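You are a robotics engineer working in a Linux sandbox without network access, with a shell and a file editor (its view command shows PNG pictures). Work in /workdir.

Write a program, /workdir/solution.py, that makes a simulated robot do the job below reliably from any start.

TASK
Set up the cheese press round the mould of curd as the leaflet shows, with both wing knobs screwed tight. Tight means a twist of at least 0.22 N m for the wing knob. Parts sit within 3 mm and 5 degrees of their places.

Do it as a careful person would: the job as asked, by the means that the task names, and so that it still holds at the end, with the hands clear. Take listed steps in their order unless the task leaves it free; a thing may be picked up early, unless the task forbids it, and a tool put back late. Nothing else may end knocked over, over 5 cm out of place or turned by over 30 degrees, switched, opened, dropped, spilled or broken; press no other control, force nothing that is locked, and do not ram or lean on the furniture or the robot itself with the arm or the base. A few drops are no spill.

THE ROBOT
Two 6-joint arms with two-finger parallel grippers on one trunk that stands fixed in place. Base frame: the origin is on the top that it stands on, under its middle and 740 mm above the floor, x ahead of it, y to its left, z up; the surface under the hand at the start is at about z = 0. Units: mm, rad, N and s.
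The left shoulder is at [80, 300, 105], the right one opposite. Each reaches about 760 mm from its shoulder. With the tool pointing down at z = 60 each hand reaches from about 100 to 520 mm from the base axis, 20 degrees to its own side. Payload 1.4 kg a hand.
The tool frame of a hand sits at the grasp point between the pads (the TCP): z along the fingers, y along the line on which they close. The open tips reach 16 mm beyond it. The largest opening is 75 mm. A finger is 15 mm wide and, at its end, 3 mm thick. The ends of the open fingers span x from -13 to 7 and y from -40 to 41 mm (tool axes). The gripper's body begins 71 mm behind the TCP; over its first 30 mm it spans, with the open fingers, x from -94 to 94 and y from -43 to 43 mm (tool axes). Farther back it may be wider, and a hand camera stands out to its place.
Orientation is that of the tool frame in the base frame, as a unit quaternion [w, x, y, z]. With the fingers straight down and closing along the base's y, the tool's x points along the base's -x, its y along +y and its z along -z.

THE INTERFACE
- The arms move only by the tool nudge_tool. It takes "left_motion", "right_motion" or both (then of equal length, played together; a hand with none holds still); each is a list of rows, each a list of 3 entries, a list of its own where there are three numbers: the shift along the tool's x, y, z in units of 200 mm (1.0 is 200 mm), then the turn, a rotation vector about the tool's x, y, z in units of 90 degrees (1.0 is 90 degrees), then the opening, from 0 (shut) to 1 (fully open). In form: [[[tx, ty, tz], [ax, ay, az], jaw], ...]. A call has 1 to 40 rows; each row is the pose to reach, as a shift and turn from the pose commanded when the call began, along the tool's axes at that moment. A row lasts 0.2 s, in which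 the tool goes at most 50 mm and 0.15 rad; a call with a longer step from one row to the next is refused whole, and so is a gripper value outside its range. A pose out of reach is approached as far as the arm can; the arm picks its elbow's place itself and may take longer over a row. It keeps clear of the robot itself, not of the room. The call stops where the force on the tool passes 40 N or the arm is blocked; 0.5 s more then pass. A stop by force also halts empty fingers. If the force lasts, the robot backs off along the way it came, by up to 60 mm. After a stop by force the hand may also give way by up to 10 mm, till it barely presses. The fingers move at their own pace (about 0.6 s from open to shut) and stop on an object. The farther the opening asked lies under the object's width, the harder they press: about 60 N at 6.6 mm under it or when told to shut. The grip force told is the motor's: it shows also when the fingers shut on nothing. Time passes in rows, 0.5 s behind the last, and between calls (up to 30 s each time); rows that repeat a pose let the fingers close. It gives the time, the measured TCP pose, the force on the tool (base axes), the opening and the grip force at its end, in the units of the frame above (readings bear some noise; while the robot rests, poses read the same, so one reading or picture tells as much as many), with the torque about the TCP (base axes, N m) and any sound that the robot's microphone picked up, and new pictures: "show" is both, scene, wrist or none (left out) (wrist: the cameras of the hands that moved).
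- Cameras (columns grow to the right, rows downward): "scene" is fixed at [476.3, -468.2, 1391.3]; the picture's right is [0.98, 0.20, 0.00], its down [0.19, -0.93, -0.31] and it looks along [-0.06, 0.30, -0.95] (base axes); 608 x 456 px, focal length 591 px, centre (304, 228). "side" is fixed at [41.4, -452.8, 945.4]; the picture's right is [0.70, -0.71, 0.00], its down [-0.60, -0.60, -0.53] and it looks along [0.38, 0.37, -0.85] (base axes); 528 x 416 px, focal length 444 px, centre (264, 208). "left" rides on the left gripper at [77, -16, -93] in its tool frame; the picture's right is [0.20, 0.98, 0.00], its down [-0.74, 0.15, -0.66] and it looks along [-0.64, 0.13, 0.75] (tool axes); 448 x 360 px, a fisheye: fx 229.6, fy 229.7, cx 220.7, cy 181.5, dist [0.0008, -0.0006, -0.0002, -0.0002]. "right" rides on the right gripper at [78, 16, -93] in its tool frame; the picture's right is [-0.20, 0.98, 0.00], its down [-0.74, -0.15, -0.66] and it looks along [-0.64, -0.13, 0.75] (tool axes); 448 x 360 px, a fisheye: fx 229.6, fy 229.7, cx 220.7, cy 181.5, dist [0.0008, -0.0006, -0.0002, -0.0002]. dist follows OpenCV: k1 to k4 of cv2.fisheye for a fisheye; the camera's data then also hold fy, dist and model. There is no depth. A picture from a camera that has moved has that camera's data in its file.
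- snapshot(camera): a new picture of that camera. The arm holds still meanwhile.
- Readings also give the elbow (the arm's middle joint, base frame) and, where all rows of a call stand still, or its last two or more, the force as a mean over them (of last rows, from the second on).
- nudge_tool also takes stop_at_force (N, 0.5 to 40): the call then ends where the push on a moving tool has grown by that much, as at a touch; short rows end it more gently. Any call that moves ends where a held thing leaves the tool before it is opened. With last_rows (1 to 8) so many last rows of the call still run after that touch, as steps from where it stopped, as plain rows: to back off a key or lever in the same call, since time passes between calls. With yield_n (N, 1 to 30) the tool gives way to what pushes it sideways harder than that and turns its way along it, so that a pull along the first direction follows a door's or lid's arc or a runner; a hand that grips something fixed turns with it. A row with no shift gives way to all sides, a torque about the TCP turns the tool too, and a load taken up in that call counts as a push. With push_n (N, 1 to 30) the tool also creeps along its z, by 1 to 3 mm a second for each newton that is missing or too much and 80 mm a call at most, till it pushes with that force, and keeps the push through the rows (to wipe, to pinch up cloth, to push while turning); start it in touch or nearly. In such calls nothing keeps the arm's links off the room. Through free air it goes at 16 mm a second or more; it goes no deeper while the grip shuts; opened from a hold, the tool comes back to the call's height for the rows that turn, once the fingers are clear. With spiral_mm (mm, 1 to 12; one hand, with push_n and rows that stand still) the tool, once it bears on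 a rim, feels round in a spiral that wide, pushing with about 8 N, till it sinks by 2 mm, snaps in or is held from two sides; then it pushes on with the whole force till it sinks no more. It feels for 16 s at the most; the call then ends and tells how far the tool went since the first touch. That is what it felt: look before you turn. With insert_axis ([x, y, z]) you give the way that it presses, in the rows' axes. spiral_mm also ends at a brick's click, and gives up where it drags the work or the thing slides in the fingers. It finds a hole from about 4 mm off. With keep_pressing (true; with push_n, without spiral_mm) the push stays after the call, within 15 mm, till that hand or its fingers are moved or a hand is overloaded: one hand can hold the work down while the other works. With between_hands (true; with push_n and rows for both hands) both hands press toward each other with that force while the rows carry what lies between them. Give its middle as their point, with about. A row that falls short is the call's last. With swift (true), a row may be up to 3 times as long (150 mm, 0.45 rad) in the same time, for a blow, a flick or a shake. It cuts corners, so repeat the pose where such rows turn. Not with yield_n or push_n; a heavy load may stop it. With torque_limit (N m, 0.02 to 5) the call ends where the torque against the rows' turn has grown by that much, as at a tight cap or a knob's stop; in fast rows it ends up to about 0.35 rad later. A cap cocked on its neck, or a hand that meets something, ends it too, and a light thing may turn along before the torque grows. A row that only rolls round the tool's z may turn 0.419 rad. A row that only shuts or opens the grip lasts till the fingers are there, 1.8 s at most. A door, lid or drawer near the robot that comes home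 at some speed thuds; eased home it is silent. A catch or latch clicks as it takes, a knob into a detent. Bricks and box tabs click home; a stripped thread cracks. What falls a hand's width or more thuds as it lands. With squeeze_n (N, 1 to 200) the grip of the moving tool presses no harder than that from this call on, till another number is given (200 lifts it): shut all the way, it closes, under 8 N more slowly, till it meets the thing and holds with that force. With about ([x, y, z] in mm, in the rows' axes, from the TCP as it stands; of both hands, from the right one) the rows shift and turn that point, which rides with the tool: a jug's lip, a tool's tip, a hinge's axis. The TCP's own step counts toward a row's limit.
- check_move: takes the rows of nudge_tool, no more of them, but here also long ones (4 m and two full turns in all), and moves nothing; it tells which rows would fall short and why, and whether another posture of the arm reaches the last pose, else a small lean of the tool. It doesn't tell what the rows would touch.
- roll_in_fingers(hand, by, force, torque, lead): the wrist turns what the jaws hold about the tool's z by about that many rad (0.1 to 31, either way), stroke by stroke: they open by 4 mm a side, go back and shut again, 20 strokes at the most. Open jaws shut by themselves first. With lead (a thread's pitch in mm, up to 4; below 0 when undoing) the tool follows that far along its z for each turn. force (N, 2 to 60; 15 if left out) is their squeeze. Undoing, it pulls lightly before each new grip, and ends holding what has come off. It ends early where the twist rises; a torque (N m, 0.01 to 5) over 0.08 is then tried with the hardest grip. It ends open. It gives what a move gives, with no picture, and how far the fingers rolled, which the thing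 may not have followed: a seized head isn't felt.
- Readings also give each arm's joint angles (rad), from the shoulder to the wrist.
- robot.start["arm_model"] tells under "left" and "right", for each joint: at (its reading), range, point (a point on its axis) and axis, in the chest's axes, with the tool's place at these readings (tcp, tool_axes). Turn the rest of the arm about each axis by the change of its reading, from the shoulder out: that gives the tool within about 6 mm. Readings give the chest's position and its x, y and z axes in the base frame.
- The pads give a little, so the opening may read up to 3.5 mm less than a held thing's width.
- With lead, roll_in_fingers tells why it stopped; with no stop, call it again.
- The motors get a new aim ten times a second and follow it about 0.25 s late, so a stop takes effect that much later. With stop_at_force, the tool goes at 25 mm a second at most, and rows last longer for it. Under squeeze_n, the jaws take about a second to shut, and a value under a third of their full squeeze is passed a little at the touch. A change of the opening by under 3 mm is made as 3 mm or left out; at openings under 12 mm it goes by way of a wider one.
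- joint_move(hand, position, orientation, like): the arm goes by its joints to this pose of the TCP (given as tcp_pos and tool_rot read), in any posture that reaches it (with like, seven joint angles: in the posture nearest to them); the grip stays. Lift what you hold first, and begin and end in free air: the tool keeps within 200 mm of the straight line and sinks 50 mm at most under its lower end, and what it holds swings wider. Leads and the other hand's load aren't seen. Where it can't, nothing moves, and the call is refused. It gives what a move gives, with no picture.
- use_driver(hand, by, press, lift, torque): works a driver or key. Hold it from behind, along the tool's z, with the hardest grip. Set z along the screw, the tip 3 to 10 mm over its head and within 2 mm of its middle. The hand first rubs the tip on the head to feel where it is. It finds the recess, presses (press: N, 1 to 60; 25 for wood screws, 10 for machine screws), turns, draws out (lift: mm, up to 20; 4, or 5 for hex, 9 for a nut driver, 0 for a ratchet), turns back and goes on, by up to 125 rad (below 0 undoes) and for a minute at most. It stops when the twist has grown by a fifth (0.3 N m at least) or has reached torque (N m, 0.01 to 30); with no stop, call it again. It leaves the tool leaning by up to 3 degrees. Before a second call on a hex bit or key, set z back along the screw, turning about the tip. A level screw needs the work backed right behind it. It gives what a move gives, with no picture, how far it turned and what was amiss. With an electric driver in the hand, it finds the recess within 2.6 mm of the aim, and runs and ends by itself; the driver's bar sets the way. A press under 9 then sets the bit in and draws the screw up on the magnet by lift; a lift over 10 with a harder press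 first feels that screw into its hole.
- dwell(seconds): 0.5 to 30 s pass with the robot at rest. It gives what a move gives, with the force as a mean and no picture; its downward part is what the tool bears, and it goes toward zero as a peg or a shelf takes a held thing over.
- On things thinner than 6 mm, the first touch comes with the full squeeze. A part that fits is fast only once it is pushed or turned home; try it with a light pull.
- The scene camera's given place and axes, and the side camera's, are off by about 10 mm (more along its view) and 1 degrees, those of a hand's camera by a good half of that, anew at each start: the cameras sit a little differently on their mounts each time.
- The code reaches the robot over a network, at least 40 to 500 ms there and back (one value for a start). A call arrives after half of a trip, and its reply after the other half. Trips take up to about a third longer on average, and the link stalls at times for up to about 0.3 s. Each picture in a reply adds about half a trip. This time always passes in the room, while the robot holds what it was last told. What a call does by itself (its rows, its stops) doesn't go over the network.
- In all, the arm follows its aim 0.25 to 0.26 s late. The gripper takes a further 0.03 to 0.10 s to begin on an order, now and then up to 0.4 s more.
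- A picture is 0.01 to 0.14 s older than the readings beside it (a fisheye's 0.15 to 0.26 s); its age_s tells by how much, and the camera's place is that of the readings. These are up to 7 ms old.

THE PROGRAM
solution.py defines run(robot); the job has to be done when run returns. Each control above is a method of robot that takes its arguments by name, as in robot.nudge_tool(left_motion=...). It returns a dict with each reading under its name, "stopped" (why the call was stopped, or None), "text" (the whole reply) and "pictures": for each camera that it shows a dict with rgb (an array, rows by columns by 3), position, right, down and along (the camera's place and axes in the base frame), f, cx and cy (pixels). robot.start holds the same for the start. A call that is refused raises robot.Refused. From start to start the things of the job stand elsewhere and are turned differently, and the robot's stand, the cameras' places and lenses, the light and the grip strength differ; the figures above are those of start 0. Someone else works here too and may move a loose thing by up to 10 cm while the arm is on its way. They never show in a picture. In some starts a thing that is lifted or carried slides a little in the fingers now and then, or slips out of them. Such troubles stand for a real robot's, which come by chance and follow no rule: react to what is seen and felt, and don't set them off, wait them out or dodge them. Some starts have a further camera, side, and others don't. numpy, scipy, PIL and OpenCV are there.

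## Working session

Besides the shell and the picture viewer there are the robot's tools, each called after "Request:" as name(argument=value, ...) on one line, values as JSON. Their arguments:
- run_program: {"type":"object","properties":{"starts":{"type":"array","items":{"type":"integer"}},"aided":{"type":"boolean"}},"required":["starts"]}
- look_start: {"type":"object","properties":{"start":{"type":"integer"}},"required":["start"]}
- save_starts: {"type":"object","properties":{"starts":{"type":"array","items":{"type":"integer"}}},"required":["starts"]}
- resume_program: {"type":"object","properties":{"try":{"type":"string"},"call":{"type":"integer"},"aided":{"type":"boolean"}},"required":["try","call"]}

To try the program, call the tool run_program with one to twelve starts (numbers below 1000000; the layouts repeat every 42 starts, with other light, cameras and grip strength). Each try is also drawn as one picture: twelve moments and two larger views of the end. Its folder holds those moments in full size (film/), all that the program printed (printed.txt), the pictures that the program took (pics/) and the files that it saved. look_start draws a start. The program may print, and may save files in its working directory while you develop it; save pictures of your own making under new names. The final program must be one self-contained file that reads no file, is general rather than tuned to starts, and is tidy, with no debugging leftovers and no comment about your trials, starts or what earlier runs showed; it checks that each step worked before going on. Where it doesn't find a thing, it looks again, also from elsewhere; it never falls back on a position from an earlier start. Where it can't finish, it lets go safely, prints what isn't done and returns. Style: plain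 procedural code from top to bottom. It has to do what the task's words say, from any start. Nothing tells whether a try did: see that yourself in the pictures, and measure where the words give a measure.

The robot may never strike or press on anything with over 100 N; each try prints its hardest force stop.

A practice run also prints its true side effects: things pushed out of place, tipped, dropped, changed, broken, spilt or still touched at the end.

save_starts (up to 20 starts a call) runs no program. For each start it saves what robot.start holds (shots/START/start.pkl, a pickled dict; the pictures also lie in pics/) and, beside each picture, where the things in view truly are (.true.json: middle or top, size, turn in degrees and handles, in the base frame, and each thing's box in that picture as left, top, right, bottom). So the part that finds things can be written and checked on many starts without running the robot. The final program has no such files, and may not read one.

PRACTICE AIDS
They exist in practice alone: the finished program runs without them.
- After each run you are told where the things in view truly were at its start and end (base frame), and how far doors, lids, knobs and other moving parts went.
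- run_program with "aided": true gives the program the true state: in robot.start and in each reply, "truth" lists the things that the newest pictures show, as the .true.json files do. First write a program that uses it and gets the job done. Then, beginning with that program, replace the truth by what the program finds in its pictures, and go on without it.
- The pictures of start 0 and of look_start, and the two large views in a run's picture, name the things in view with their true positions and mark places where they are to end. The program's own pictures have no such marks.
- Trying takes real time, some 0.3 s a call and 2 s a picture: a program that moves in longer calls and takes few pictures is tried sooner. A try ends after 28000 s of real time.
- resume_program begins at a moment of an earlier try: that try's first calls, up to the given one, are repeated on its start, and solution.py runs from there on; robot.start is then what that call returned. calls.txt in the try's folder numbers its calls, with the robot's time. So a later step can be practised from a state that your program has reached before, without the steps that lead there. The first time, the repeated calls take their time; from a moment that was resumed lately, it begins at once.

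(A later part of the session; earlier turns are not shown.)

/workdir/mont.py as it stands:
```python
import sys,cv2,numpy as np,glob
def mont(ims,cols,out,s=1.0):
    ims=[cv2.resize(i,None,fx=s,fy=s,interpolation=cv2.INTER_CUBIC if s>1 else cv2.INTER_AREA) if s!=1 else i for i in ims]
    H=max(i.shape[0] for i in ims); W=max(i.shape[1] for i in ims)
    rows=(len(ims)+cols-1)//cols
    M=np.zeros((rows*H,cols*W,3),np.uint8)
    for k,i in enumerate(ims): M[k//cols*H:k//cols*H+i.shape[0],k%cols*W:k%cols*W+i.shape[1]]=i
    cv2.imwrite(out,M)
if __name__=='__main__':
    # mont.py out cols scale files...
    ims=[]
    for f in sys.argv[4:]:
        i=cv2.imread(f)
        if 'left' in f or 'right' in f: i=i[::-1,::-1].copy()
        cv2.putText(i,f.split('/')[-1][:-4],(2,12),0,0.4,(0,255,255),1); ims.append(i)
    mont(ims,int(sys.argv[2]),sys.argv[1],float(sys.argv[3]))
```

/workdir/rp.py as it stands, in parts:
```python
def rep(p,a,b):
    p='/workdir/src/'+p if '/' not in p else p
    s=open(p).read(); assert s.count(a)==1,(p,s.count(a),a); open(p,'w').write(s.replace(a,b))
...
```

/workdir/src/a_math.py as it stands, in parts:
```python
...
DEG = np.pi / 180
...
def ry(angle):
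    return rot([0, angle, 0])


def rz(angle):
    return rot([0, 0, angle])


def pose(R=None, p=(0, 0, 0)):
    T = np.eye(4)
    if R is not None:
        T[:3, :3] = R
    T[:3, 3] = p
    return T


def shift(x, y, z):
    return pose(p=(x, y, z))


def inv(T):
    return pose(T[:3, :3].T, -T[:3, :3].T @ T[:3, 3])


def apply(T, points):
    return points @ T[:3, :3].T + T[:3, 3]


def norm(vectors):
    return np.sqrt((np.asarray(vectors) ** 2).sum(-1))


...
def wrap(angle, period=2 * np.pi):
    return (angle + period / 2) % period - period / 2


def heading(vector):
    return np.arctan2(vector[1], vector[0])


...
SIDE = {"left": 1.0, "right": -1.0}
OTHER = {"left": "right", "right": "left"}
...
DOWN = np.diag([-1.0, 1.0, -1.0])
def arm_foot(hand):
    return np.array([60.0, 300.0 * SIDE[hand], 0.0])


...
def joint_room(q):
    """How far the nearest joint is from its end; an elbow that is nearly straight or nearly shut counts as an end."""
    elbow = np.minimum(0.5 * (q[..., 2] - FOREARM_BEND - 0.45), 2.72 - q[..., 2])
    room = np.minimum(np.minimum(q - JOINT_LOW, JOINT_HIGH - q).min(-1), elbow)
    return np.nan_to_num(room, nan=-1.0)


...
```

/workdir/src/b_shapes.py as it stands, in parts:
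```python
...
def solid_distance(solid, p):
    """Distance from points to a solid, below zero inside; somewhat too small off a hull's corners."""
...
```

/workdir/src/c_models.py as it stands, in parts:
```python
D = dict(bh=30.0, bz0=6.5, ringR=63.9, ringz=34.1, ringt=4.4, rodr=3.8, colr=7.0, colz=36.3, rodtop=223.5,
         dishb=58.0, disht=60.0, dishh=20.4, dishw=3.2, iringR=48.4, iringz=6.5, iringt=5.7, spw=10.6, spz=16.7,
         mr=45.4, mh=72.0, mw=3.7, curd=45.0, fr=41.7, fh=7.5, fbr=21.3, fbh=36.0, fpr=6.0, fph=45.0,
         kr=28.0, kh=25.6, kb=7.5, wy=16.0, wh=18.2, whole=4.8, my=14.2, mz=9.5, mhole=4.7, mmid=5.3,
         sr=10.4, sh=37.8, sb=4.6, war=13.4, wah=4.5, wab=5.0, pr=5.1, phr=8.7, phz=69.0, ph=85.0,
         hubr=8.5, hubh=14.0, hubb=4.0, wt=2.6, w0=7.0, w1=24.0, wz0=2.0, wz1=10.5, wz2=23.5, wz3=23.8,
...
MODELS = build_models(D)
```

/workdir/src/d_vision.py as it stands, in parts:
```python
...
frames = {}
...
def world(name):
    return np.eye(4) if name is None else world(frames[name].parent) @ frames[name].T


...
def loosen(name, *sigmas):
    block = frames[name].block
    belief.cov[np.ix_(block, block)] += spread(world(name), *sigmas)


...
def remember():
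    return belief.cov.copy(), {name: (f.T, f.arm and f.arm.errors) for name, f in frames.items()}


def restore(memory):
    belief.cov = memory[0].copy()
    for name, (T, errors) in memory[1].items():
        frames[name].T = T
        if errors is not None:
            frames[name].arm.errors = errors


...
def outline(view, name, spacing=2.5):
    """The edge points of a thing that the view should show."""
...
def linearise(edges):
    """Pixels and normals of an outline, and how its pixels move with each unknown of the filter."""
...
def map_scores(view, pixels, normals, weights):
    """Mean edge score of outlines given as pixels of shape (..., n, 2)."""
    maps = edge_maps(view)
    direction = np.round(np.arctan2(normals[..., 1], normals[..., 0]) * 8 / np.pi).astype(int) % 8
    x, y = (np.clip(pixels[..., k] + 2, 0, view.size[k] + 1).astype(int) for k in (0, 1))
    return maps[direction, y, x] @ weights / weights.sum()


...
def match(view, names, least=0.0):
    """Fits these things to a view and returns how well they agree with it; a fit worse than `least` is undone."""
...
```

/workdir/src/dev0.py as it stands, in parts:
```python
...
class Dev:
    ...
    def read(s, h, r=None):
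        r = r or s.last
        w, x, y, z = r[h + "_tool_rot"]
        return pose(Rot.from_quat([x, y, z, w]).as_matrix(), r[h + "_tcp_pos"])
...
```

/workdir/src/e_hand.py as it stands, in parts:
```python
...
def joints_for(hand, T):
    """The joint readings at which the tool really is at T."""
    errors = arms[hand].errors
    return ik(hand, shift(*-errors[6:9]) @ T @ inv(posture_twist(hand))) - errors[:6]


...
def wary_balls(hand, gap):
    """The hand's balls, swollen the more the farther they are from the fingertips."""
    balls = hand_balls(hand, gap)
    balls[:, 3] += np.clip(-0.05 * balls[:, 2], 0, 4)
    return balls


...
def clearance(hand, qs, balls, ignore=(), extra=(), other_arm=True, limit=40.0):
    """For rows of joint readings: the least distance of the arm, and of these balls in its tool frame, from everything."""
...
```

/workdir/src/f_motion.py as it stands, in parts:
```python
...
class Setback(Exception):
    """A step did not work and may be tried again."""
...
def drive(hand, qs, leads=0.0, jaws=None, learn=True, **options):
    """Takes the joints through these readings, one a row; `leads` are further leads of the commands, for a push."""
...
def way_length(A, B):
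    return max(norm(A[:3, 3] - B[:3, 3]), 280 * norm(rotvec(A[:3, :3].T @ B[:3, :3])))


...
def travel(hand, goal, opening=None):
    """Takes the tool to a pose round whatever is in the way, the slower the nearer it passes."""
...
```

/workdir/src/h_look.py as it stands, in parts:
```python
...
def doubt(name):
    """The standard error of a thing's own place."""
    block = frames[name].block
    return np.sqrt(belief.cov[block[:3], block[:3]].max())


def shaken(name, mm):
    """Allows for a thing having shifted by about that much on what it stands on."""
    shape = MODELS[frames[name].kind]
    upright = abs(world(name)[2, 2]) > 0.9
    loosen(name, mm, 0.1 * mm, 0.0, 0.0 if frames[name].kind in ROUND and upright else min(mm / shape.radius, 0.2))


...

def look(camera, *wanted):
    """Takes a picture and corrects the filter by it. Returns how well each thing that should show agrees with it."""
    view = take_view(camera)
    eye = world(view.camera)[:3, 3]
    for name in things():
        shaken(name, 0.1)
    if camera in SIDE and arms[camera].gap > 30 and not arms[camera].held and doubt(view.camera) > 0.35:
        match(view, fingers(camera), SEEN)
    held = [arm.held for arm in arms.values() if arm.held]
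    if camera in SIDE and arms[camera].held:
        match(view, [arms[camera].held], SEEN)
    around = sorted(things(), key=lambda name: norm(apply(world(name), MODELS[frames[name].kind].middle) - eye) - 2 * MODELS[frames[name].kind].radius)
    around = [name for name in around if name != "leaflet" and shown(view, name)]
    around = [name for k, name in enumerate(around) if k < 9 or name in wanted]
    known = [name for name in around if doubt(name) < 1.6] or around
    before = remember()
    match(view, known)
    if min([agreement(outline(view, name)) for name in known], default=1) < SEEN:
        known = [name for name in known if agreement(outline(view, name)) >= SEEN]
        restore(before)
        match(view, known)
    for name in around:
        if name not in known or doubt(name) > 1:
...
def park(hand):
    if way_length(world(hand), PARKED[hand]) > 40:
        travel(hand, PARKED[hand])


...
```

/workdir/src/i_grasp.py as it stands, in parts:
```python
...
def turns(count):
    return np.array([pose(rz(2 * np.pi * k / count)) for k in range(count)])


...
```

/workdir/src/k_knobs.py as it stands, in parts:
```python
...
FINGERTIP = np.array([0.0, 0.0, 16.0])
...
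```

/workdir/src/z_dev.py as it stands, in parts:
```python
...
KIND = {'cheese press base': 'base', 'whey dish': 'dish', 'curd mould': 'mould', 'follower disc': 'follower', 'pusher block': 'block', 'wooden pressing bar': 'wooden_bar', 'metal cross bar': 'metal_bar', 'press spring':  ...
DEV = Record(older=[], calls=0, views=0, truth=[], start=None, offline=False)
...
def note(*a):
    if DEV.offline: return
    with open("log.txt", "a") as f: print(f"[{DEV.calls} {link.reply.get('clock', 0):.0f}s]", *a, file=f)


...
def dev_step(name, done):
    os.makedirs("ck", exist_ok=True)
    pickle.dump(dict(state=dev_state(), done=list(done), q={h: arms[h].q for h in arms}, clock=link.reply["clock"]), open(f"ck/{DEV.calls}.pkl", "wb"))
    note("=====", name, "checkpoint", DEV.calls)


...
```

```bash
cd /workdir; cat src/j_steps.py src/k_knobs.py src/x_dev.py src/y_run.py
```

```text
# ---------------------------------------------------------------- taking a part

def rest_at(name, T, mm, parent=None, height=0.3, lean=0.2 * DEG):
    put(name, T, (0, height, lean, 0), parent, frames[name].kind if name in frames else name.split()[0])
    shaken(name, mm)


def sight(hand, name):
    if look(hand, name).get(name, 0) < SEEN:
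        raise Setback(f"the {name} isn't where it was")


def pick(name, plan):
    hand, grip, arm = plan.hand, plan.grasp, arms[plan.hand]
    leaning = 0.1 < abs(world(name)[2, 1]) < 0.9
    rest_at(name, world(name) @ plan.symmetry, 3, None, *((1.5, 2 * DEG) if leaning else ()))
    expected = world(name)

    def tool(back):
        return world(name) @ grip.T @ shift(0, 0, -back)

    standoffs = np.array([shift(0, 0, up) @ tool(back) for back, up in ((85, 25), (80, 0), (60, 0))])
    qs = joints_for(hand, standoffs)
    good = joint_room(qs) > 0.05
    good[good] = clearance(hand, qs[good], hand_balls(hand, 75)) > 15
    travel(hand, standoffs[np.r_[good[:-1], True].argmax()], max(opening_for(grip.width), 50))
    sight(hand, name)
    if way_length(expected, world(name)) > 40:
        raise Setback(f"the {name} has moved")
    glide(hand, tool(28), 20, jaws=opening_for(grip.width) / 75)
    sight(hand, name)
    glide(hand, tool(12), 8)
    settle(hand, tool(12), 1.5, tries=2)
    glide(hand, tool(0), 6)
    settle(hand, tool(0), 1.0, tries=2)
    set_jaws(hand, 0)
    note("closed", name, round(arm.gap, 1), (inv(grip.T) @ inv(world(name)) @ world(hand))[:3, 3])  #D
    if abs(arm.gap - grip.width + 1) > 4:
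        let_go(hand, opening_for(grip.width))
        shaken(name, 6)
        raise Setback(f"the fingers didn't close on the {name}")
    grasped = inv(world(name)) @ world(hand)
    across = grip.T[:3, 1]
    grasped[:3, :3] = turn_onto(grasped[:3, 1], across) @ grasped[:3, :3]
    grasped[:3, 3] -= across * (across @ (grasped[:3, 3] - grip.T[:3, 3]))
    put(name, world(hand) @ inv(grasped), (0.2, 0.2, 0, 0), hand)
    slid(name, 2.0)
    arm.held, arm.weight, arm.held_gap, arm.width = name, WEIGHT[frames[name].kind], arm.gap, grip.width
    glide(hand, shift(0, 0, LIFT.get(frames[name].kind, 30)) @ world(hand), 8)
    note("lifted", name, round(arm.gap, 1), "bias", arm.bias / DEG)  #D
    check_hold(hand)


def check_hold(hand):
    arm = arms[hand]
    if arm.gap < arm.held_gap - 2.5 - 0.05 * arm.held_gap or arm.gap < 0.5:
        raise Setback(f"the {arm.held} has slipped out")


def let_go(hand, opening, parent=None):
    """Opens the fingers and draws them back."""
    arm, name = arms[hand], arms[hand].held
    if name:
        rest_at(name, world(name), 1.5, parent, 1.5, 1 * DEG)
        arm.held = None
        drive(hand, [arm.q], learn=False)
    set_jaws(hand, opening)
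    glide(hand, world(hand) @ shift(0, 0, -45), 14)


# ---------------------------------------------------------------- putting a part in its seat

def seat_pose(seat, way, height=None):
    """The part's pose over its seat, upright and turned the given way, with its foot at that height."""
    guide = world(seat.guide)
    place = apply(guide, np.array([seat.x, 0, seat.guide_z]))
    return pose(rz(heading(guide[:3, 0])), (*place[:2], seat.height() if height is None else height)) @ way


def make_seat(kind, guide, guide_z, support, support_z, x=0.0, drops=(0,)):
    """A seat: the part goes in at the height `guide_z` of its guide and comes to rest at `support_z` on its support."""
    ways, costs = turns(2 if kind in ("dish", "wooden_bar", "metal_bar") else 24), 0.0
    if kind == "dish":
        outward = -(world(guide) @ ways)[:, 0, 1]
        costs = np.where(outward > 0.5, np.inf, 0)
    leans = dict(washer=(0, 6, 12, 17), spring=(0, 3)).get(kind, (0,))
    return Record(guide=guide, guide_z=guide_z, x=x, drops=drops,
                  ways=np.array([way @ pose(ry(-lean * DEG)) for lean in leans for way in ways]),
                  way_costs=np.concatenate([costs + np.full(len(ways), 0.12 * lean) for lean in leans]),
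                  entry=lambda: world(guide)[2, 3] + guide_z, height=lambda: world(support)[2, 3] + support_z)


def lower_into(hand, name, seat):
    """Brings the held part over its seat, lines it up by both hand cameras, and lowers it in. Returns its way round."""
    arm, other, kind = arms[hand], OTHER[hand], frames[name].kind
    slid(name, 1.0)
    look(hand, name)
    cost, way, drop = (v[0] for v in place_costs(hand, name, seat, inv(frames[name].T)[None], [arm.width], True))
    note("place", name, "cost", round(cost, 2), "drop", drop)  #D
    if not np.isfinite(cost):
        raise Setback(f"the {name} can't be put in as it is held")

    def tool(height):
        return seat_pose(seat, seat.ways[way], height) @ inv(frames[name].T)

    def holes():
        return apply(frames[name].T, np.array([[-ROD_X, 0, 0], [ROD_X, 0, 0]]) if kind.endswith("bar") else np.zeros((1, 3)))

    travel(hand, tool(seat.entry() + 20))
    check_hold(hand)
    slid(name, 2.0)
    look(hand, name)
    targets = [apply(seat_pose(seat, turn, seat.entry() + up), np.array([x, 0, 0])) for up in (3, 10) for turn in turns(2)
               for x in ((ROD_X + 21,) if kind.endswith("bar") else (0,))]
    watched = False and go_and_see(other, targets, 170, 0.5, targets[0] - world(hand + " camera")[:3, 3], [tool(seat.entry()), tool(seat.height() + drop)])
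    cameras = [other] * watched + [hand]
    glide(hand, tool(seat.entry() + 10), 8)
    for attempt in range(4):
        for _ in range(3):
            for camera in cameras:
                look(camera, name, seat.guide)
            off = settle(hand, tool(seat.entry() + 6), 2.5, holes(), tries=0)
            settle(hand, tool(seat.entry() + 6), 0.6, holes())
            note("lined up", round(off, 1), (apply(world(hand), holes()) - apply(tool(seat.entry()), holes())).round(1).tolist())  #D
            if off < 2.5:
                break
        check_hold(hand)
        if feel_in(hand, name, tool, holes(), seat):
            break
        glide(hand, tool(seat.entry() + 8), 6)
        slid(name, 1.5)
        shaken("base", 1.0)
    else:
        raise Setback(f"the {name} doesn't go in")
    return tool, drop, cameras


def feel_in(hand, name, tool, holes, seat):
    """Lowers the part on to the mouth of its seat and, if it stays there, rubs it round till it sinks in."""
    arm, entry = arms[hand], seat.entry()
    depth = min(8.0, entry - seat.height())

    def sunk():
        note("sunk", (apply(world(hand), holes) - apply(tool(entry), holes)).round(1).tolist(), link.reply[hand + "_contact_force"])  #D
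        return entry - world(name)[2, 3]

    glide(hand, tool(entry + 2), 3)
    settle(hand, tool(entry + 2), 0.6, holes, tries=2)
    glide(hand, tool(entry - max(depth, 6)), 2.5, learn=False)
    if sunk() > 0.55 * depth:
        return True
    press = give(hand, arm.q, -1.5 * UP, holes.mean(0))
    for radius in (2.0, 3.5, 5.0):
        angles = np.arange(20) * np.pi / 4
        circle_path = [shift(*(radius * min(1, (k + 1) / 4, (19 - k) / 4) * np.array([np.cos(a), np.sin(a)])), 0) @ tool(entry - 3) for k, a in enumerate(angles)]
        drive(hand, joints_for(hand, np.array(circle_path)), press, learn=False)
        if sunk() > 0.55 * depth:
            return True
    return False


def place(hand, name, seat):
    arm = arms[hand]
    tool, drop, cameras = lower_into(hand, name, seat)
    glide(hand, tool(seat.height() + drop + 3), 7, learn=False)
    note("lowered", (world(hand) - tool(seat.height()))[:3, 3], link.reply[hand + "_contact_force"])  #D
    arm.weight *= 0.5
    glide(hand, tool(seat.height() + drop - 2 * (drop == 0)), 3, learn=False)
    note("seated", (world(hand) - tool(seat.height()))[:3, 3], link.reply[hand + "_contact_force"])  #D
    yaw = heading((world(name) @ inv(seat_pose(seat, np.eye(4))))[:3, 0])
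    let_go(hand, opening_for(arm.width) - 6, "base")
    rest_at(name, seat_pose(seat, pose(rz(yaw))), 1.5, "base", 2.0, 1 * DEG)
    shaken("base", 1.0)
    for camera in cameras:
        look(camera, name)
    note("placed", name, (inv(world("base")) @ world(name))[:3, 3], "seat z", round(seat.height(), 1))  #D


def set_down(hand, name, where):
    def tool(up):
        return shift(0, 0, up) @ where @ inv(frames[name].T)

    look(hand, name)
    travel(hand, tool(30))
    check_hold(hand)
    look(hand, name)
    glide(hand, tool(6), 8)
    settle(hand, tool(5), 1.5, tries=1)
    glide(hand, tool(-1), 3, learn=False)
    let_go(hand, opening_for(arms[hand].width))
    rest_at(name, where, 4)


def fetch(name, seat):
    """Takes a part with a grasp that suits its seat, if need be after setting it down elsewhere; returns the hand."""
    for _ in range(3):
        plan = plan_transfer(name, seat)
        note("plan", name, plan.hand, "cost", round(plan.cost, 2), "tilt", round(np.degrees(np.arccos(-plan.grasp.T[2, 2]))), plan.grasp.T[:3, 3], None if plan.spot is None else plan.spot[:3, 2:].T)  #D
        if not np.isfinite(plan.cost):
            raise Setback(f"there is no way to take the {name}")
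        park(OTHER[plan.hand])
        pick(name, plan)
        if plan.spot is None:
            return plan.hand
        set_down(plan.hand, name, plan.spot)
    raise Setback(f"no grasp of the {name} suits its seat")


# ---------------------------------------------------------------- turning a knob
# The hand can't point down a rod, so it grips the knob at a slant, by the wing tips and by the hub in turn, and swings round it.

PITCH = 1.25
KNOB_OPENING = 66


def about(place, angle):
    return shift(*place) @ pose(rz(angle)) @ shift(*-place)


def arc_pose(name, arc, yaw):
    return pose(rz(yaw), world(name)[:3, 3]) @ arc.grip


def knob_arcs(name):
    """The ranges of heading through which a hand can swing round a knob, for each slant of the hand."""
    arcs, step, place = [], 4 * DEG, world(name)[:3, 3]
    slants = list(itertools.product(range(45, 91, 5), (0, -10, 10)))
    grips = np.array([grasp((0, 0, 17), 9, tilt, 0, roll=roll).T for tilt, roll in slants])
    for hand in SIDE:
        yaws = heading(place - arm_foot(hand)) + step * np.arange(-17, 18)
        qs = joints_for(hand, np.array([pose(rz(yaw), place) for yaw in yaws]) @ grips[:, None])
        good = (joint_room(qs) > 0.08) & (np.abs(qs[..., 4] - np.pi / 2) < 1.36)
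        if good.any():
            good[good] = clearance(hand, qs[good], wary_balls(hand, KNOB_OPENING), [name], other_arm=False, limit=5) > 2.5
        for grip, (tilt, roll), row in zip(grips, slants, good):
            ends = np.flatnonzero(np.diff(np.r_[0, row, 0])).reshape(-1, 2)
            arcs += [Record(hand=hand, grip=grip, low=yaws[i], high=yaws[j - 1], cost=(0.8 * abs(roll) + 0.1 * abs(tilt - 58)) * DEG)
                     for i, j in ends if j - i > 5]
    return arcs


def next_stroke(name, arcs, last):
    """The arc, and the heading on it, from which the knob can be turned farthest; the wings may stand a little askew."""
    wings, best = heading(world(name)[:3, 0]), (-np.inf, None, None)
    for arc, askew in itertools.product(arcs, np.array([0, 5, -5, 10, -10, 15]) * DEG):
        yaw = arc.high - (arc.high - wings + askew) % (np.pi / 2)
        change = 0 if last is None or last is arc else 22 * DEG if arc.hand == last.hand else 50 * DEG
        score = min(yaw - arc.low, 95 * DEG) - arc.cost - change - 1.2 * abs(askew)
        if yaw - arc.low > 7 * DEG and score > best[0]:
            best = score, arc, yaw
    if best[1] is None:
        raise Setback(f"no hand gets at the wings of the {name}")
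    return best[1:]


def swing(hand, place, start, angle, step, end=None, push=0.0, **options):
    """Swings the tool from the pose `start` round the upright through a place, and returns how far it has turned."""
    end = start if end is None else about(place, -angle) @ end
    qs = joints_for(hand, np.array([about(place, t * angle) @ blend(start, end, t) for t in eased(max(abs(angle), 2.5 * step), step)]))
    if joint_room(qs).min() < -0.02:
        raise Setback(f"the {hand} arm can't reach that far")
    drive(hand, qs, np.array([give(hand, q, -push * UP, apply(inv(start), place)) for q in qs]), learn=False, **options)
    return turned_from(start, hand)


def turned_from(start, hand):
    return rotvec(world(hand)[:3, :3] @ start[:3, :3].T)[2]


def knob_turned(name, angle):
    """Notes that a knob has been turned by that angle, and has moved along its thread."""
    frames[name].T = frames[name].T @ pose(rz(angle), (0, 0, PITCH * angle / (2 * np.pi)))
    loosen(name, 0.05, 0.12, 0, 5 * DEG)
    shaken("base", 0.8)


def leave_knob(hand):
    set_jaws(hand, KNOB_OPENING)
    glide(hand, shift(0, 0, 14) @ world(hand) @ shift(0, 0, -30), 14)


def grip_knob(name, arc, yaw, last):
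    """Brings the open fingers round the knob at this heading and shuts them."""
    hand, arm = arc.hand, arms[arc.hand]
    if last is arc:
        end = arc_pose(name, arc, yaw)
        swing(hand, world(name)[:3, 3], world(hand), rotvec(end[:3, :3] @ world(hand)[:3, :3].T)[2], 8 * DEG, end)
    else:
        if last:
            leave_knob(last.hand)
        park(OTHER[hand])
        travel(hand, shift(0, 0, 14) @ arc_pose(name, arc, yaw) @ shift(0, 0, -24), KNOB_OPENING)
        sight(hand, name)
        glide(hand, arc_pose(name, arc, yaw), 8)
    sight(hand, name)
    settle(hand, arc_pose(name, arc, yaw), 1.2, tries=2)
    set_jaws(hand, 0)
    by_tips = abs(world(hand)[:3, 1] @ world(name)[:3, 0]) > 0.7
    note("grip", name, hand, "tips" if by_tips else "hub", round(arm.gap, 1), "swing", round(wrap(yaw - heading(world(name)[:3, 3] - arm_foot(hand))) / DEG), "len", round((yaw - arc.low) / DEG), "tilt", round(np.degrees(np.arccos(-arc.grip[2, 2]))), "roll", round(arc.grip[2, 1] / DEG), "askew", round(wrap(heading(world(name)[:3, 0]) - yaw, np.pi / 2) / DEG), "z", round((inv(world("base")) @ world(name))[2, 3], 2)); knob_truth(name)  #D
    return 42 < arm.gap < 52 if by_tips else 3 < arm.gap < 21


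# While a knob runs freely, the shut fingertips bat it round: a sweep across its near side, then a poke along its left side.
# The points are ahead of, left of and above the knob's foot.
FINGERTIP = np.array([0.0, 0.0, 16.0])
BATS = np.array([[(-16, -30, 35), (-16, -30, 18), (-16, 28, 18), (-29, 22, 18)],
                 [(-29, 15, 18), (-24, 15, 18), (21, 15, 18), (15, 13, 35)]], float)


def bat_poses(name, R, points):
    """Tool poses, turned as R, with the fingertips at these points by the knob."""
    T = np.tile(pose(R), (len(points), 1, 1))
    T[:, :3, 3] = world(name)[:3, 3] + points @ rz(heading(R[:, 2])).T - R @ FINGERTIP
    return T


def batting_stance(name):
    """The hand, and the turn of it, that can best bat a knob."""
    best, points = (np.inf, None, None), np.vstack([*BATS, BATS[1, 0] + 17 * UP])
    for hand in SIDE:
        ways = np.array(list(itertools.product(range(-45, 46, 15), range(40, 81, 5), range(-60, 61, 15))))
        turned = [rz(heading(world(name)[:3, 3] - arm_foot(hand)) + a) @ ry(-tilt) @ DOWN @ rz(roll) for a, tilt, roll in ways * DEG]
        qs = joints_for(hand, np.array([bat_poses(name, R, points) for R in turned]))
        room = joint_room(qs).min(1)
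        cost = np.where(room > 0.06, 0.1 / np.maximum(room, 0.06) + ((ways * DEG) ** 2) @ (1.0, 1.0, 1.0), np.inf)
        for k in np.argsort(cost)[:120]:
            if cost[k] < best[0]:
                near = clearance(hand, qs[k], wary_balls(hand, 0), [name], other_arm=False, limit=13).min()
                best = min(best, (cost[k] + 1.5 - 0.12 * near if near > 4 else np.inf, hand, turned[k]), key=lambda item: item[0])
    if best[1] is None:
        raise Setback(f"no hand gets at the {name}")
    return best[1:]


def bat(hand, name, R, first, count):
    """Bats the knob so many times, beginning with the sweep (0) or the poke (1)."""
    points = np.vstack([BATS[(first + k) % 2] for k in range(count)])
    points = np.vstack([points[0] * [1, 1, 0] + 35 * UP, points, points[-1] * [1, 1, 0] + 35 * UP])
    corners = [world(hand), *bat_poses(name, R, points)]
    drive(hand, np.vstack([straight(hand, A, B, 10) for A, B in zip(corners, corners[1:]) if way_length(A, B) > 1]), learn=False)


def knob_truth(tag):
    for t in DEV.truth:
        if KIND[t["name"]] == "base" or (KIND[t["name"]] == "knob" and t["centre"][2] > 100):
            note("   ", tag, KIND[t["name"]], t["centre"], t["foot_top_z"], t["yaw"], t["tilt"])


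def dev_knob(name):
    done = [n for n in ORDER[:ORDER.index(name)]]
    if name == "knob 1":
        park("left"); done.append(name); name = "knob 2"; dev_step(name, done)
    seat = seat_of(name)
    if world(name)[2, 3] < 100:
        hand = fetch(name, seat); arm = arms[hand]
        tool, drop, cameras = lower_into(hand, name, seat)
        P = seat_pose(seat, np.eye(4), seat.entry() - 2)[:3, 3]
        for k in range(4):
            T0 = world(hand)
            drive(hand, [arm.q] * 3, give(hand, arm.q, 2.5 * UP, frames[name].T[:3, 3]), learn=False)
            note("pulled", world(hand)[:3, 3] - T0[:3, 3]); look(hand, name); knob_truth("pull")
            if (world(hand)[:3, 3] - T0[:3, 3])[2] < 2.5: break
            glide(hand, shift(0, 0, -4) @ T0, 2, learn=False)
            note("turn", swing(hand, P, T0, -10 * DEG, 4 * DEG, push=2.0) / DEG)
        glide(hand, T0, 2, learn=False)
        let_go(hand, 64, "base")
        look(hand, name); knob_truth("free")
        dev_step(name, done)
    hand, R = batting_stance(name); note(hand, R)
    park(OTHER[hand])
    travel(hand, bat_poses(name, R, np.array([(-29, 0, 45.0)]))[0], 0)
    look(hand, name)
    for k in range(24):
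        wing = wrap(heading(R[:, 2]) - heading(world(name)[:3, 0]) - 45 * DEG, np.pi) + 45 * DEG
        first = int(wing > 40 * DEG)
        bat(hand, name, R, first, 1)
        end = [62, 150][first] * DEG
        knob_turned(name, -(end - wing)); loosen(name, 0, 0.1, 0, 12 * DEG)
        look(hand, name); knob_truth("b")
        note("bat", first, "from", round(wing / DEG), "to", round(wrap(heading(R[:, 2]) - heading(world(name)[:3, 0]) - end, np.pi) / DEG + end / DEG), "z", round((inv(world("base")) @ world(name))[2, 3], 2), "gap", round(world(name)[2, 3] - world("washer 2")[2, 3] - D["wah"], 2))
        if world(name)[2, 3] - world("washer 2")[2, 3] - D["wah"] < 1.2: break
    dev_step(name, done)


# ---------------------------------------------------------------- the job

def seat_of(name):
    kind, d = name.split()[0], Record(**D)
    x = ROD_X * (1 if name.endswith("1") else -1)
    if kind == "dish":
        return make_seat(kind, "base", d.ringz + 3, "base", d.bh)
    if kind == "mould":
        return make_seat(kind, "dish", 10, "dish", 4)
    if kind == "follower":
        return make_seat(kind, "mould", d.mh, "mould", d.curd, drops=(0, 4, 8))
    if kind == "block":
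        return make_seat(kind, "follower", d.fph, "follower", d.fbh)
    if kind == "wooden_bar":
        return make_seat(kind, "base", d.rodtop, "block", d.kh, drops=(0, 4, 12, 25, 40))
    if kind == "spring":
        return make_seat(kind, "base", d.rodtop, "wooden_bar", d.wh, x, drops=(0, 10, 25, 40))
    if kind == "metal_bar":
        return make_seat(kind, "base", d.rodtop, "spring 1", d.sh, drops=(0, 6, 12))
    if kind == "washer":
        return make_seat(kind, "base", d.rodtop, "metal_bar", d.mz, x, drops=(4, 8, 12))
    if kind == "knob":
        return make_seat(kind, "base", d.rodtop, "base", d.rodtop - 2.5, x)
    return make_seat(kind, "metal_bar", d.mz, "wooden_bar", d.wh, drops=(0, 10, 20))


ORDER = ["dish", "mould", "follower", "block", "wooden_bar", "spring 1", "spring 2", "metal_bar", "washer 1", "washer 2", "knob 1", "knob 2", "pin"]


def run(robot):
    link.robot = robot
    done = dev_start(robot)  #D
    for name in ORDER:
        if name in done: continue  #D
        dev_step(name, done)  #D
        if name.startswith("knob"): return dev_knob(name)  #D
        for attempt in range(4):
            try:
                seat = seat_of(name)
                hand = fetch(name, seat)
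                place(hand, name, seat)
                break
            except Setback as why:
                print(name, why); note("SETBACK", why)
                if any(arm.held for arm in arms.values()): return
                dev_find(name)
        else:
            return
        done.append(name)
        dev_truth(name)  #D
```

```bash
cd /workdir; cat src/z_dev.py dev.py dv.py build.py show.py plantest.py t9.py
```

```text
# ---------------------------------------------------------------- development only
import glob, os, pickle, sys, time
sys.path.insert(0, "/workdir")
np.set_printoptions(precision=2, suppress=True, linewidth=170)
KIND = {'cheese press base': 'base', 'whey dish': 'dish', 'curd mould': 'mould', 'follower disc': 'follower', 'pusher block': 'block', 'wooden pressing bar': 'wooden_bar', 'metal cross bar': 'metal_bar', 'press spring': 'spring', 'nylon washer': 'washer', 'wing knob': 'knob', 'gauge pin': 'pin', 'peg board': 'board', 'bar rest': 'rest', 'leaflet': 'leaflet'}
DEV = Record(older=[], calls=0, views=0, truth=[], start=None, offline=False)


class Counting:
    def __init__(self, robot): self.robot = robot
    def __getattr__(self, key):
        f = getattr(self.robot, key)
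        if not callable(f): return f
        def call(**kw):
            r = f(**kw); DEV.calls += 1
            if key == "snapshot" and r.get("truth"): DEV.older = (DEV.truth + DEV.older)[:60]; DEV.truth = r["truth"]
            return r
        return call


def note(*a):
    if DEV.offline: return
    with open("log.txt", "a") as f: print(f"[{DEV.calls} {link.reply.get('clock', 0):.0f}s]", *a, file=f)


def truth_pose(t):
    k = KIND[t['name']]; c = np.array(t['centre']); yaw = t['yaw'] * DEG
    if t['tilt'] > 60:
        return shift(c[0], c[1], 0) @ pose(rz(yaw)) @ RESTING[k][-1]
    T = pose(rz(yaw), [c[0], c[1], t['foot_top_z'][0]])
    if k == 'wooden_bar' and t['tilt'] > 2:
        to = rz(-yaw) @ (np.array([260, 130 if c[1] > -50 else -130, 0]) - c)
        if t['tilt'] > 15: return pose(rz(yaw) @ rx(np.sign((rz(-yaw) @ [1, 0, 0])[1]) * t['tilt'] * DEG), c) @ shift(0, 0, -9.1)
        return pose(rz(yaw) @ ry(-np.sign(to[0]) * t['tilt'] * DEG), c) @ shift(0, 0, -9.1)
    return T @ shift(0, 8, 0) if k == 'dish' else T


def draw(view, names, s=2, rgb=None, crop=None, gamma=0.8, colours={}):
    im = (np.clip((view.rgb if rgb is None else rgb) / 255., 0, 1) ** gamma * 255).astype(np.uint8)[..., ::-1]
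    im = cv2.resize(im, None, fx=s, fy=s, interpolation=cv2.INTER_CUBIC)
    for n in names:
        e = outline(view, n, 3.5)
        if len(e.points) < 1: continue
        for p in linearise(e)[0]: cv2.circle(im, tuple(((p + 0.5) * s * 16 - 8).astype(int)), 10 if s < 3 else 16, colours.get(n, (0, 255, 0)), -1, cv2.LINE_AA, 4)
    if crop is not None:
        c, r = crop; x0, y0 = int((c[0] - r) * s), int((c[1] - r) * s); w = int(2 * r * s)
        im = cv2.copyMakeBorder(im, w, w, w, w, 0)[y0 + w:y0 + 2 * w, x0 + w:x0 + 2 * w]
    return im[::-1, ::-1].copy() if view.fisheye else im


def dev_state():
    return dict(frames=frames, arms=arms, cov=belief.cov, calls=DEV.calls, views=DEV.views, extra={k: v for k, v in vars(link).items() if k not in ("robot", "reply")})


def load_state(s):
    frames.clear(); frames.update(s["frames"]); arms.clear(); arms.update(s["arms"]); belief.cov = s["cov"]
    DEV.calls, DEV.views = s["calls"], s["views"]; vars(link).update(s.get("extra", {}))


def trace_view(view, found, wanted):
    if DEV.offline: return
    DEV.views += 1; os.makedirs("dbg", exist_ok=True); tag = f"dbg/{DEV.views:03d}_{view.camera.split()[0]}"
    s = dev_state(); s["cov"] = s["cov"].astype(np.float32)
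    pickle.dump(dict(state=s, picture={**view.picture, "rgb": cv2.imencode(".png", view.picture["rgb"])[1]}, camera=view.camera, found=found, truth=DEV.truth), open(tag + ".pkl", "wb"))
    low = {n: round(a, 2) for n, a in found.items() if a < 0.4 or n in wanted}
    note("look", DEV.views, view.camera.split()[0], len(found), low)


def dev_truth(name):
    for t in DEV.truth:
        if KIND[t["name"]] in (frames[name].kind, "base"):
            note("  truth", KIND[t["name"]], t["centre"], t["foot_top_z"], t["yaw"], t["tilt"])
    note("  mine", world(name)[:3, 3], "base", world("base")[:3, 3], round(heading(world("base")[:3, 0]) / DEG, 1))


def dev_step(name, done):
    os.makedirs("ck", exist_ok=True)
    pickle.dump(dict(state=dev_state(), done=list(done), q={h: arms[h].q for h in arms}, clock=link.reply["clock"]), open(f"ck/{DEV.calls}.pkl", "wb"))
    note("=====", name, "checkpoint", DEV.calls)


def dev_start(robot):
    link.robot = Counting(robot); link.reply = robot.start
    if robot.start["clock"] > 0.5:
        best = None
        for f in glob.glob("/workdir/runs/*/ck/*.pkl"):
            if os.path.dirname(os.path.dirname(f)) != open("/workdir/resume.txt").read().strip(): continue
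            c = pickle.load(open(f, "rb")); d = sum(np.abs(c["q"][h] - read_joints(robot.start, h)).sum() for h in SIDE) + 1e-4 * abs(c["clock"] - robot.start["clock"])
            if best is None or d < best[0]: best = d, c, f
        load_state(best[1]["state"]); print("resumed", best[2], best[0]); take_readings(robot.start)
        return best[1]["done"]
    for hand in SIDE:
        add_hand(hand, read_joints(robot.start, hand), robot.start[hand + "_finger_gap"])
    import truth
    centre = [t for t in robot.start["truth"] if t["name"].startswith("cheese")][0]["centre"]
    known = [t for s in truth.starts() if any(t["centre"] == centre for t in truth.truth(s)) for t in truth.truth(s)]
    listed = []
    for t in robot.start["truth"] + known:
        if not any(o["name"] == t["name"] and norm(np.array(o["centre"]) - t["centre"]) < 8 for o in listed): listed.append(t)
    for t in listed:
        k = KIND[t["name"]]; n = k if k not in ("spring", "washer", "knob") else f"{k} {1 + sum(x.startswith(k) for x in frames)}"
        if n not in frames: rest_at(n, truth_pose(t), 3)
    if "rest" not in frames:
        m, w = world("metal_bar"), world("wooden_bar")
        rest_at("rest", shift(0, 0, -14) @ m @ shift(0, 33 * np.sign((inv(m) @ w)[1, 3]), 0), 4)
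    note(things())
    for hand in SIDE:
        look(hand)
    return []


def dev_find(name):
    for h in SIDE: park(h)
    take_view("scene")
    k = frames[name].kind
    ts = [t for t in DEV.truth + DEV.older if KIND[t["name"]] == k and not any(frames[o].kind == k and o != name and norm(apply(world(o), MODELS[k].middle) - t["centre"]) < 10 for o in things())]
    if ts:
        rest_at(name, truth_pose(ts[0]), 3); note("refound", name, ts[0]["centre"], ts[0]["tilt"])
import sys,glob,pickle,json,time,os
sys.path.insert(0,'/workdir')
_files=[f for f in sorted(glob.glob('/workdir/src/[a-z]_*.py'))]
for _f in _files: exec(compile(open(_f).read(),_f,'exec'))
from mont import mont
np.set_printoptions(precision=2,suppress=True,linewidth=170)
def all_truth(s,extra=()):
    import truth as tr
    out=tr.truth(s%42 if s!=60 else 60)
    for t in extra:
        if not any(o['name']==t['name'] and np.linalg.norm(np.array(o['centre'])-t['centre'])<3 for o in out): out.append(t)
    return out
def clear():
    frames.clear(); arms.clear(); belief.cov=np.zeros((0,0))
def put_truth(things,sig=(0.4,0.2,0.1*DEG,0.4*DEG)):
    names=[]
    for t in things:
        k=KIND[t['name']]
        if k not in MODELS or 3<t['tilt']<60: continue
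        n=k if k not in('spring','washer','knob') else f"{k} {1+sum(x.startswith(k) for x in names)}"
        if n in names: continue
        put(n,truth_pose(t),sig,None,k); names.append(n)
    return names
def read_q(r,h):
    w,x,y,z=r[h+'_tool_rot']; T=pose(Rotation.from_quat([x,y,z,w]).as_matrix(),r[h+'_tcp_pos']); return ik(h,T)
def campose(p): 
    U,_,V=np.linalg.svd(np.array([p['right'],p['down'],p['along']]).T); return pose(U@V,p['position'])
DEV.offline=True
def load_look(f):
    d=pickle.load(open(f,'rb')); load_state(d['state']); belief.cov=belief.cov.astype(float)
    p=dict(d['picture']); p['rgb']=cv2.imdecode(p['rgb'],1); v=make_view(d['camera'],p); v.picture=p
    return v,d
from dev import *
def who(hand,q=None,balls=None):
    q=arms[hand].q if q is None else q; balls=hand_balls(hand,arms[hand].gap) if balls is None else balls
    out={}; allt=things()
    for tag,b in(('hand',balls),('links',np.array([[0,0,-120.,-500]]))):
        base=clearance(hand,q[None],b,allt,other_arm=False)[0]; out[tag]=base
        for n in allt:
            v=clearance(hand,q[None],b,[m for m in allt if m!=n],other_arm=False)[0]
            if v<base: out[tag+':'+n]=v
    return {k:round(float(v),1) for k,v in out.items() if v<30}
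def looks(run,ids):
    for i in ids:
        for f in glob.glob(f'runs/{run}*/dbg/{i:03d}_*.pkl'): yield (i,*load_look(f))
def tru(d,k): return [(t['centre'],t['yaw'],t['tilt']) for t in d['truth'] if KIND[t['name']]==k]
#!/usr/bin/env python3
import sys,glob,re
mode=sys.argv[1] if len(sys.argv)>1 else 'dev'
text=''
for f in sorted(glob.glob('/workdir/src/[a-z]_*.py')):
    if mode=='final' and f.endswith('_dev.py'): continue
    text+=open(f).read()
if mode=='final': text=''.join(l for l in text.splitlines(True) if not l.rstrip().endswith('#D'))
else: text='import os\nos.environ["OMP_NUM_THREADS"]=os.environ["OPENBLAS_NUM_THREADS"]="1"\n'+text
compile(text,'solution.py','exec')
open('/workdir/solution.py','w').write(text); print(mode,text.count('\n'),'lines')
from dev import *
# show.py run ids [scale] [cols] [raw]
run=glob.glob(f'runs/{sys.argv[1]}*')[0]; ids=[]
for a in sys.argv[2].split(','): ids+=list(range(int(a.split('-')[0]),int(a.split('-')[-1])+1))
sc=float(sys.argv[3]) if len(sys.argv)>3 else 1.3; cols=int(sys.argv[4]) if len(sys.argv)>4 else 3; ims=[]
for i in ids:
    f=glob.glob(f'{run}/dbg/{i:03d}_*.pkl')
    if not f: continue
    v,d=load_look(f[0]); names=[n for n,fr in frames.items() if fr.kind and fr.kind!='palm'] if len(sys.argv)<6 else []
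    im=draw(v,names,sc,v.picture['rgb'],colours={n:(0,0,255) for n,a in d['found'].items() if a<SEEN}); cv2.putText(im,os.path.basename(f[0])[:-4],(3,14),0,.5,(0,255,255)); ims.append(im)
mont(ims,cols,'v/a.png')
from dev import *
import truth
# offline: plan every step of a layout, assuming that each one works
def setup(s):
    clear(); st=truth.load(s); link.reply=st
    for h in SIDE: add_hand(h,ik(h,PARKED[h]),75)
    for t in truth.truth(s):
        k=KIND[t['name']]; n=k if k not in("spring","washer","knob") else f"{k} {1+sum(x.startswith(k) for x in frames)}"
        T=truth_pose(t)
        if n not in frames: rest_at(n,T,1)
    if 'rest' not in frames and 'metal_bar' in frames and 'wooden_bar' in frames:
        m,w=world('metal_bar'),world('wooden_bar'); rest_at('rest',shift(0,0,-14)@m@shift(0,33*np.sign((inv(m)@w)[1,3]),0),1)
if __name__=='__main__':
  for s in map(int,sys.argv[1:]):
    setup(s); out=[]; t0=time.process_time()
    for name in ORDER:
        seat=seat_of(name)
        if name not in frames: rest_at(name,seat_pose(seat,np.eye(4)),1); out.append(name+' ?'); continue
        p=plan_transfer(name,seat); txt=''
        for _ in range(3):
          if p.spot is not None:
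            txt+=f'{p.hand[0]}{">^"[int(p.spot[2,3]>50)]}'; rest_at(name,p.spot,1); p=plan_transfer(name,seat)
        c,w,d=place_costs(p.hand,name,seat,p.grasp.T[None],[p.grasp.width])
        out.append(f"{name[:2]+name[-1]} {txt}{p.hand[0]}{'S' if abs(p.grasp.T[2,1])>.9 else round(np.degrees(np.arccos(-p.grasp.T[2,2])))}/{p.cost:.1f}"+(f"d{d[0]:.0f}" if d[0] else ''))
        rest_at(name,seat_pose(seat,turns(24)[0] if name.startswith(('washer','spring')) else seat.ways[w[0]]),1)
    print(s,' '.join(out),f'{time.process_time()-t0:.0f}s',flush=True)
from plantest import *
for s in map(int,sys.argv[1:]):
    setup(s); out=[]
    for name in ORDER[:12]:
        rest_at(name,seat_pose(seat_of(name),np.eye(4),213 if name.startswith('knob') else None),1)
    for k in ('knob 1','knob 2'):
        t0=time.time(); arcs=knob_arcs(k); t1=time.time()-t0; last=None; tot=0; n=0; sw=0; txt=''
        try:
          while tot<4*np.pi:
            arc,yaw=next_stroke(k,arcs,last); L=min(yaw-arc.low,95*DEG); ask=wrap(heading(world(k)[:3,0])-yaw,np.pi/2); frames[k].T=frames[k].T@pose(rz(-L)); tot+=L; n+=1; sw+=arc is not last; last=arc
            if tot>3.2*np.pi: txt+=f" {arc.hand[0]}t{np.degrees(np.arccos(-arc.grip[2,2])):.0f}r{arc.grip[2,1]/DEG:.0f}:{L/DEG:.0f}({ask/DEG:.0f})"
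          out.append(f"{n} strokes {sw} sw"+(txt if n>9 else ''))
        except Setback as e: out.append('DEAD'+txt)
    print(s,' | '.join(out),f'{t1:.1f}s')
```

```bash
cd /workdir; cat > t11.py <<'EOF'
from dev import *
# quasi-static batting: the knob turns just enough to get out of the fingers
K=MODELS['knob']; F=[s for n in('finger_a','finger_b') for s in MODELS[n].solids[:2]]
wp=np.array([(s*x,y,z) for s in(1,-1) for x in np.arange(7,24.1,1.7) for y in(-2.6,2.6) for z in np.arange(2,24.1,2) if z>=2+max(x-9,0)*8.5/15])
hub=np.array([(9.5*np.cos(a),9.5*np.sin(a),z) for a in np.arange(24)*np.pi/12 for z in(0,7,14)]+[(13.4*np.cos(a),13.4*np.sin(a),0) for a in np.arange(24)*np.pi/12])
def pen(T,pts):
    l=apply(inv(T),pts); return -min(min(solid_distance(s,l-[0,-1.15,0]).min() for s in F[:2]),min(solid_distance(s,l-[0,1.15,0]).min() for s in F[2:]))
def sim(path,R,th,err):
    jam=0
    for a,b in zip(path,path[1:]):
        for t in np.linspace(0,1,int(norm(b-a)/1.0)+2)[1:]:
            T=pose(R,a+t*(b-a)+err-R@FINGERTIP); jam=max(jam,pen(T,hub))
            p=pen(T,wp@rz(-th*DEG).T)
            if p>0:
                best=min((max(pen(T,wp@rz(-(th+d)*DEG).T),0)+.03*abs(d),d) for d in(0,2,4,7,10,-2,-4,-7)); th+=best[1]; jam=max(jam,best[0]-.03*abs(best[1]))
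    return th,jam
if __name__=='__main__':
  P=np.array([(-7,-30,37),(-7,-30,15),(-11,-21,15),(-17,-9,15),(-18,2,15),(-13,12,15),(-4,16,15),(8,15,15),(16,12,15),(22,10,15),(20,15,37)],float)
  for tilt,roll in((60,0),(70,0),(70,45),(70,-45),(55,45),(55,-45),(80,30),(80,-30)):
    R=ry(-tilt*DEG)@DOWN@rz(roll*DEG); out=[]
    for err in((0,0,0),(3,0,0),(-3,0,0),(0,3,0),(0,-3,0),(0,0,4),(0,0,-3)):
        a,j=sim(P,R,-40,np.array(err)); b,j2=sim(P,R,a-180,np.array(err)); out.append(f"{a:.0f},{b:.0f}"+(f"!{max(j,j2):.0f}" if max(j,j2)>.7 else ''))
    print(tilt,roll,'cam y',round((R@[80,0,0])[1]),' | '.join(out),flush=True)
EOF
OMP_NUM_THREADS=1 python3 t11.py
```

```text
60 0 cam y 0 168,168 | 168,168 | 166,166 | 160,160 | 180,180 | 168,168 | 168,168
70 0 cam y 0 168,168 | 168,168 | 166,166 | 160,160 | 172,172!2 | 166,166 | 168,168!1
70 45 cam y 57 182,182!2 | 182,182!2 | 182,182!2 | 182,182 | 184,184!2 | 180,180 | 178,178!2
70 -45 cam y -57 174,174 | 175,175 | 171,171 | 164,164 | 188,188!1 | 174,174 | 172,172!1
55 45 cam y 57 187,187 | 187,187 | 188,188 | 179,179 | 196,196 | 180,180 | 195,195
55 -45 cam y -57 174,174 | 174,174 | 172,172 | 164,164 | 194,194!1 | 174,174 | 174,174
80 30 cam y 40 172,172!2 | 171,171!3 | 172,172!2 | 170,170 | 147,147!3 | 172,172!1 | 170,170!3
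80 -30 cam y -40 168,168!1 | 170,170!1 | 168,168!1 | 164,164 | 178,178!2 | 170,170 | 168,168!3
```

```bash
cd /workdir; cat rp.py; python3 - <<'EOF'
from rp import *
s=open('src/k_knobs.py').read()
i=s.index('# While a knob runs freely')
s=s[:i]+'''# While a knob runs freely, the shut fingertips bat it round by half a turn at a time: across its near side and along its
# left side. The points are ahead of, left of and above the knob's foot.
FINGERTIP = np.array([0.0, 0.0, 16.0])
BAT = np.array([(-7, -30, 38), (-7, -30, 16), (-11, -21, 16), (-17, -9, 16), (-18, 2, 16), (-13, 12, 16), (-4, 16.5, 16), (8, 16, 16),
                (16, 13.5, 16), (22, 11.5, 16), (19, 15, 38), (-7, -30, 38)], float)


def bat_poses(name, R, points):
    """Tool poses, turned as R, with the fingertips at these points by the knob."""
    T = np.tile(pose(R), (len(points), 1, 1))
    T[:, :3, 3] = world(name)[:3, 3] + points @ rz(heading(R[:, 2])).T - R @ FINGERTIP
    return T


def batting_stance(name):
    """The hand, and the turn of it, that can best bat a knob."""
    best = (np.inf, None, None)
    for hand in SIDE:
        ways = np.array(list(itertools.product(range(-45, 46, 15), range(40, 81, 5), range(-60, 61, 15))))
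        turned = [rz(heading(world(name)[:3, 3] - arm_foot(hand)) + a) @ ry(-tilt) @ DOWN @ rz(roll) for a, tilt, roll in ways * DEG]
        qs = joints_for(hand, np.array([bat_poses(name, R, BAT) for R in turned]))
        room = joint_room(qs).min(1)
        cost = np.where(room > 0.06, 0.1 / np.maximum(room, 0.06) + ((ways * DEG) ** 2).sum(1), np.inf)
        for k in np.argsort(cost)[:120]:
            if cost[k] < best[0]:
                near = clearance(hand, qs[k], wary_balls(hand, 0), [name], other_arm=False, limit=13).min()
                best = min(best, (cost[k] + 1.5 - 0.12 * near if near > 4 else np.inf, hand, turned[k]), key=lambda item: item[0])
    if best[1] is None:
        raise Setback(f"no hand gets at the {name}")
    return best[1:]


def bat(hand, name, R):
    """Bats the knob once, from above it to above it."""
    corners = np.array([world(hand), *bat_poses(name, R, BAT)])
    rows = np.r_[0, np.cumsum([way_length(A, B) / (6 if 2 <= k <= 9 else 9) + 1e-6 for k, (A, B) in enumerate(zip(corners, corners[1:]))])]
    at = np.r_[np.arange(1, rows[-1]), rows[-1], rows[-1]]
    drive(hand, np.column_stack([np.interp(at, rows, q) for q in joints_for(hand, corners).T]), learn=False)
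'''
open('src/k_knobs.py','w').write(s)
rep('src/h_look.py','''def look(camera, *wanted):''','''def find_turn(view, name):
    """Fits a thing whose turn about its own axis isn't known."""
    start, rated = frames[name].T, []
    for turn in turns(36)[:18]:
        frames[name].T = start @ turn
        edges = outline(view, name, 1.5)
        if len(edges.points) >= 6:
            pixels, normals, _, weights = linearise(edges)
            rated.append((map_scores(view, pixels, normals, weights), start @ turn))
    frames[name].T = start
    before, best = remember(), (0.0, remember())
    for _, T in sorted(rated, key=lambda item: -item[0])[:4]:
        frames[name].T = T
        loosen(name, 0, 0, 0, 6 * DEG)
        best = max(best, (match(view, [name]), remember()), key=lambda item: item[0])
        restore(before)
    restore(best[1])


def look(camera, *wanted, spun=None):''')
rep('src/h_look.py','''    known = [name for name in around if doubt(name) < 1.6] or around''','''    around = [name for name in around if name != spun]
    known = [name for name in around if doubt(name) < 1.6] or around''')
rep('src/h_look.py','''    for hand in SIDE:
        if hand != camera and norm''','''    if spun:
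        find_turn(view, spun)
        around.append(spun)
    for hand in SIDE:
        if hand != camera and norm''')
s=open('src/x_dev.py').read()
i=s.index('    hand, R = batting_stance(name)')
s=s[:i]+'''    hand, R = batting_stance(name); note(hand, R)
    park(OTHER[hand])
    travel(hand, bat_poses(name, R, BAT[:1])[0], 0)
    look(hand, name, spun=name)
    for k in range(20):
        bat(hand, name, R)
        loosen(name, 0.05, 0.5, 0, 0); shaken("base", 0.8); frames[name].T = frames[name].T @ shift(0, 0, -0.4)
        look(hand, name, spun=name)
        wing = wrap(heading(R[:, 2]) - heading(world(name)[:3, 0]) - 100 * DEG, np.pi) + 100 * DEG
        note("bat to", round(wing / DEG), "z", round((inv(world("base")) @ world(name))[2, 3], 2), "gap", round(world(name)[2, 3] - world("washer 2")[2, 3] - D["wah"], 2), [(t["centre"], t["yaw"]) for t in DEV.truth if KIND[t["name"]] in ("knob", "base")])
        if wing < 120 * DEG: break
    dev_step(name, done)
'''
open('src/x_dev.py','w').write(s)
EOF
./build.py dev; echo /workdir/runs/027_start4 > resume.txt; ls runs/027_start4/ck
```

```text
def rep(p,a,b):
    p='/workdir/src/'+p if '/' not in p else p
    s=open(p).read(); assert s.count(a)==1,(p,s.count(a),a); open(p,'w').write(s.replace(a,b))
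def cut(p,a,b,new):
    p='/workdir/src/'+p if '/' not in p else p
    s=open(p).read(); i=s.index(a); j=s.index(b,i) if b else len(s); open(p,'w').write(s[:i]+new+s[j:])
dev 1877 lines
595.pkl
596.pkl
636.pkl
687.pkl
```

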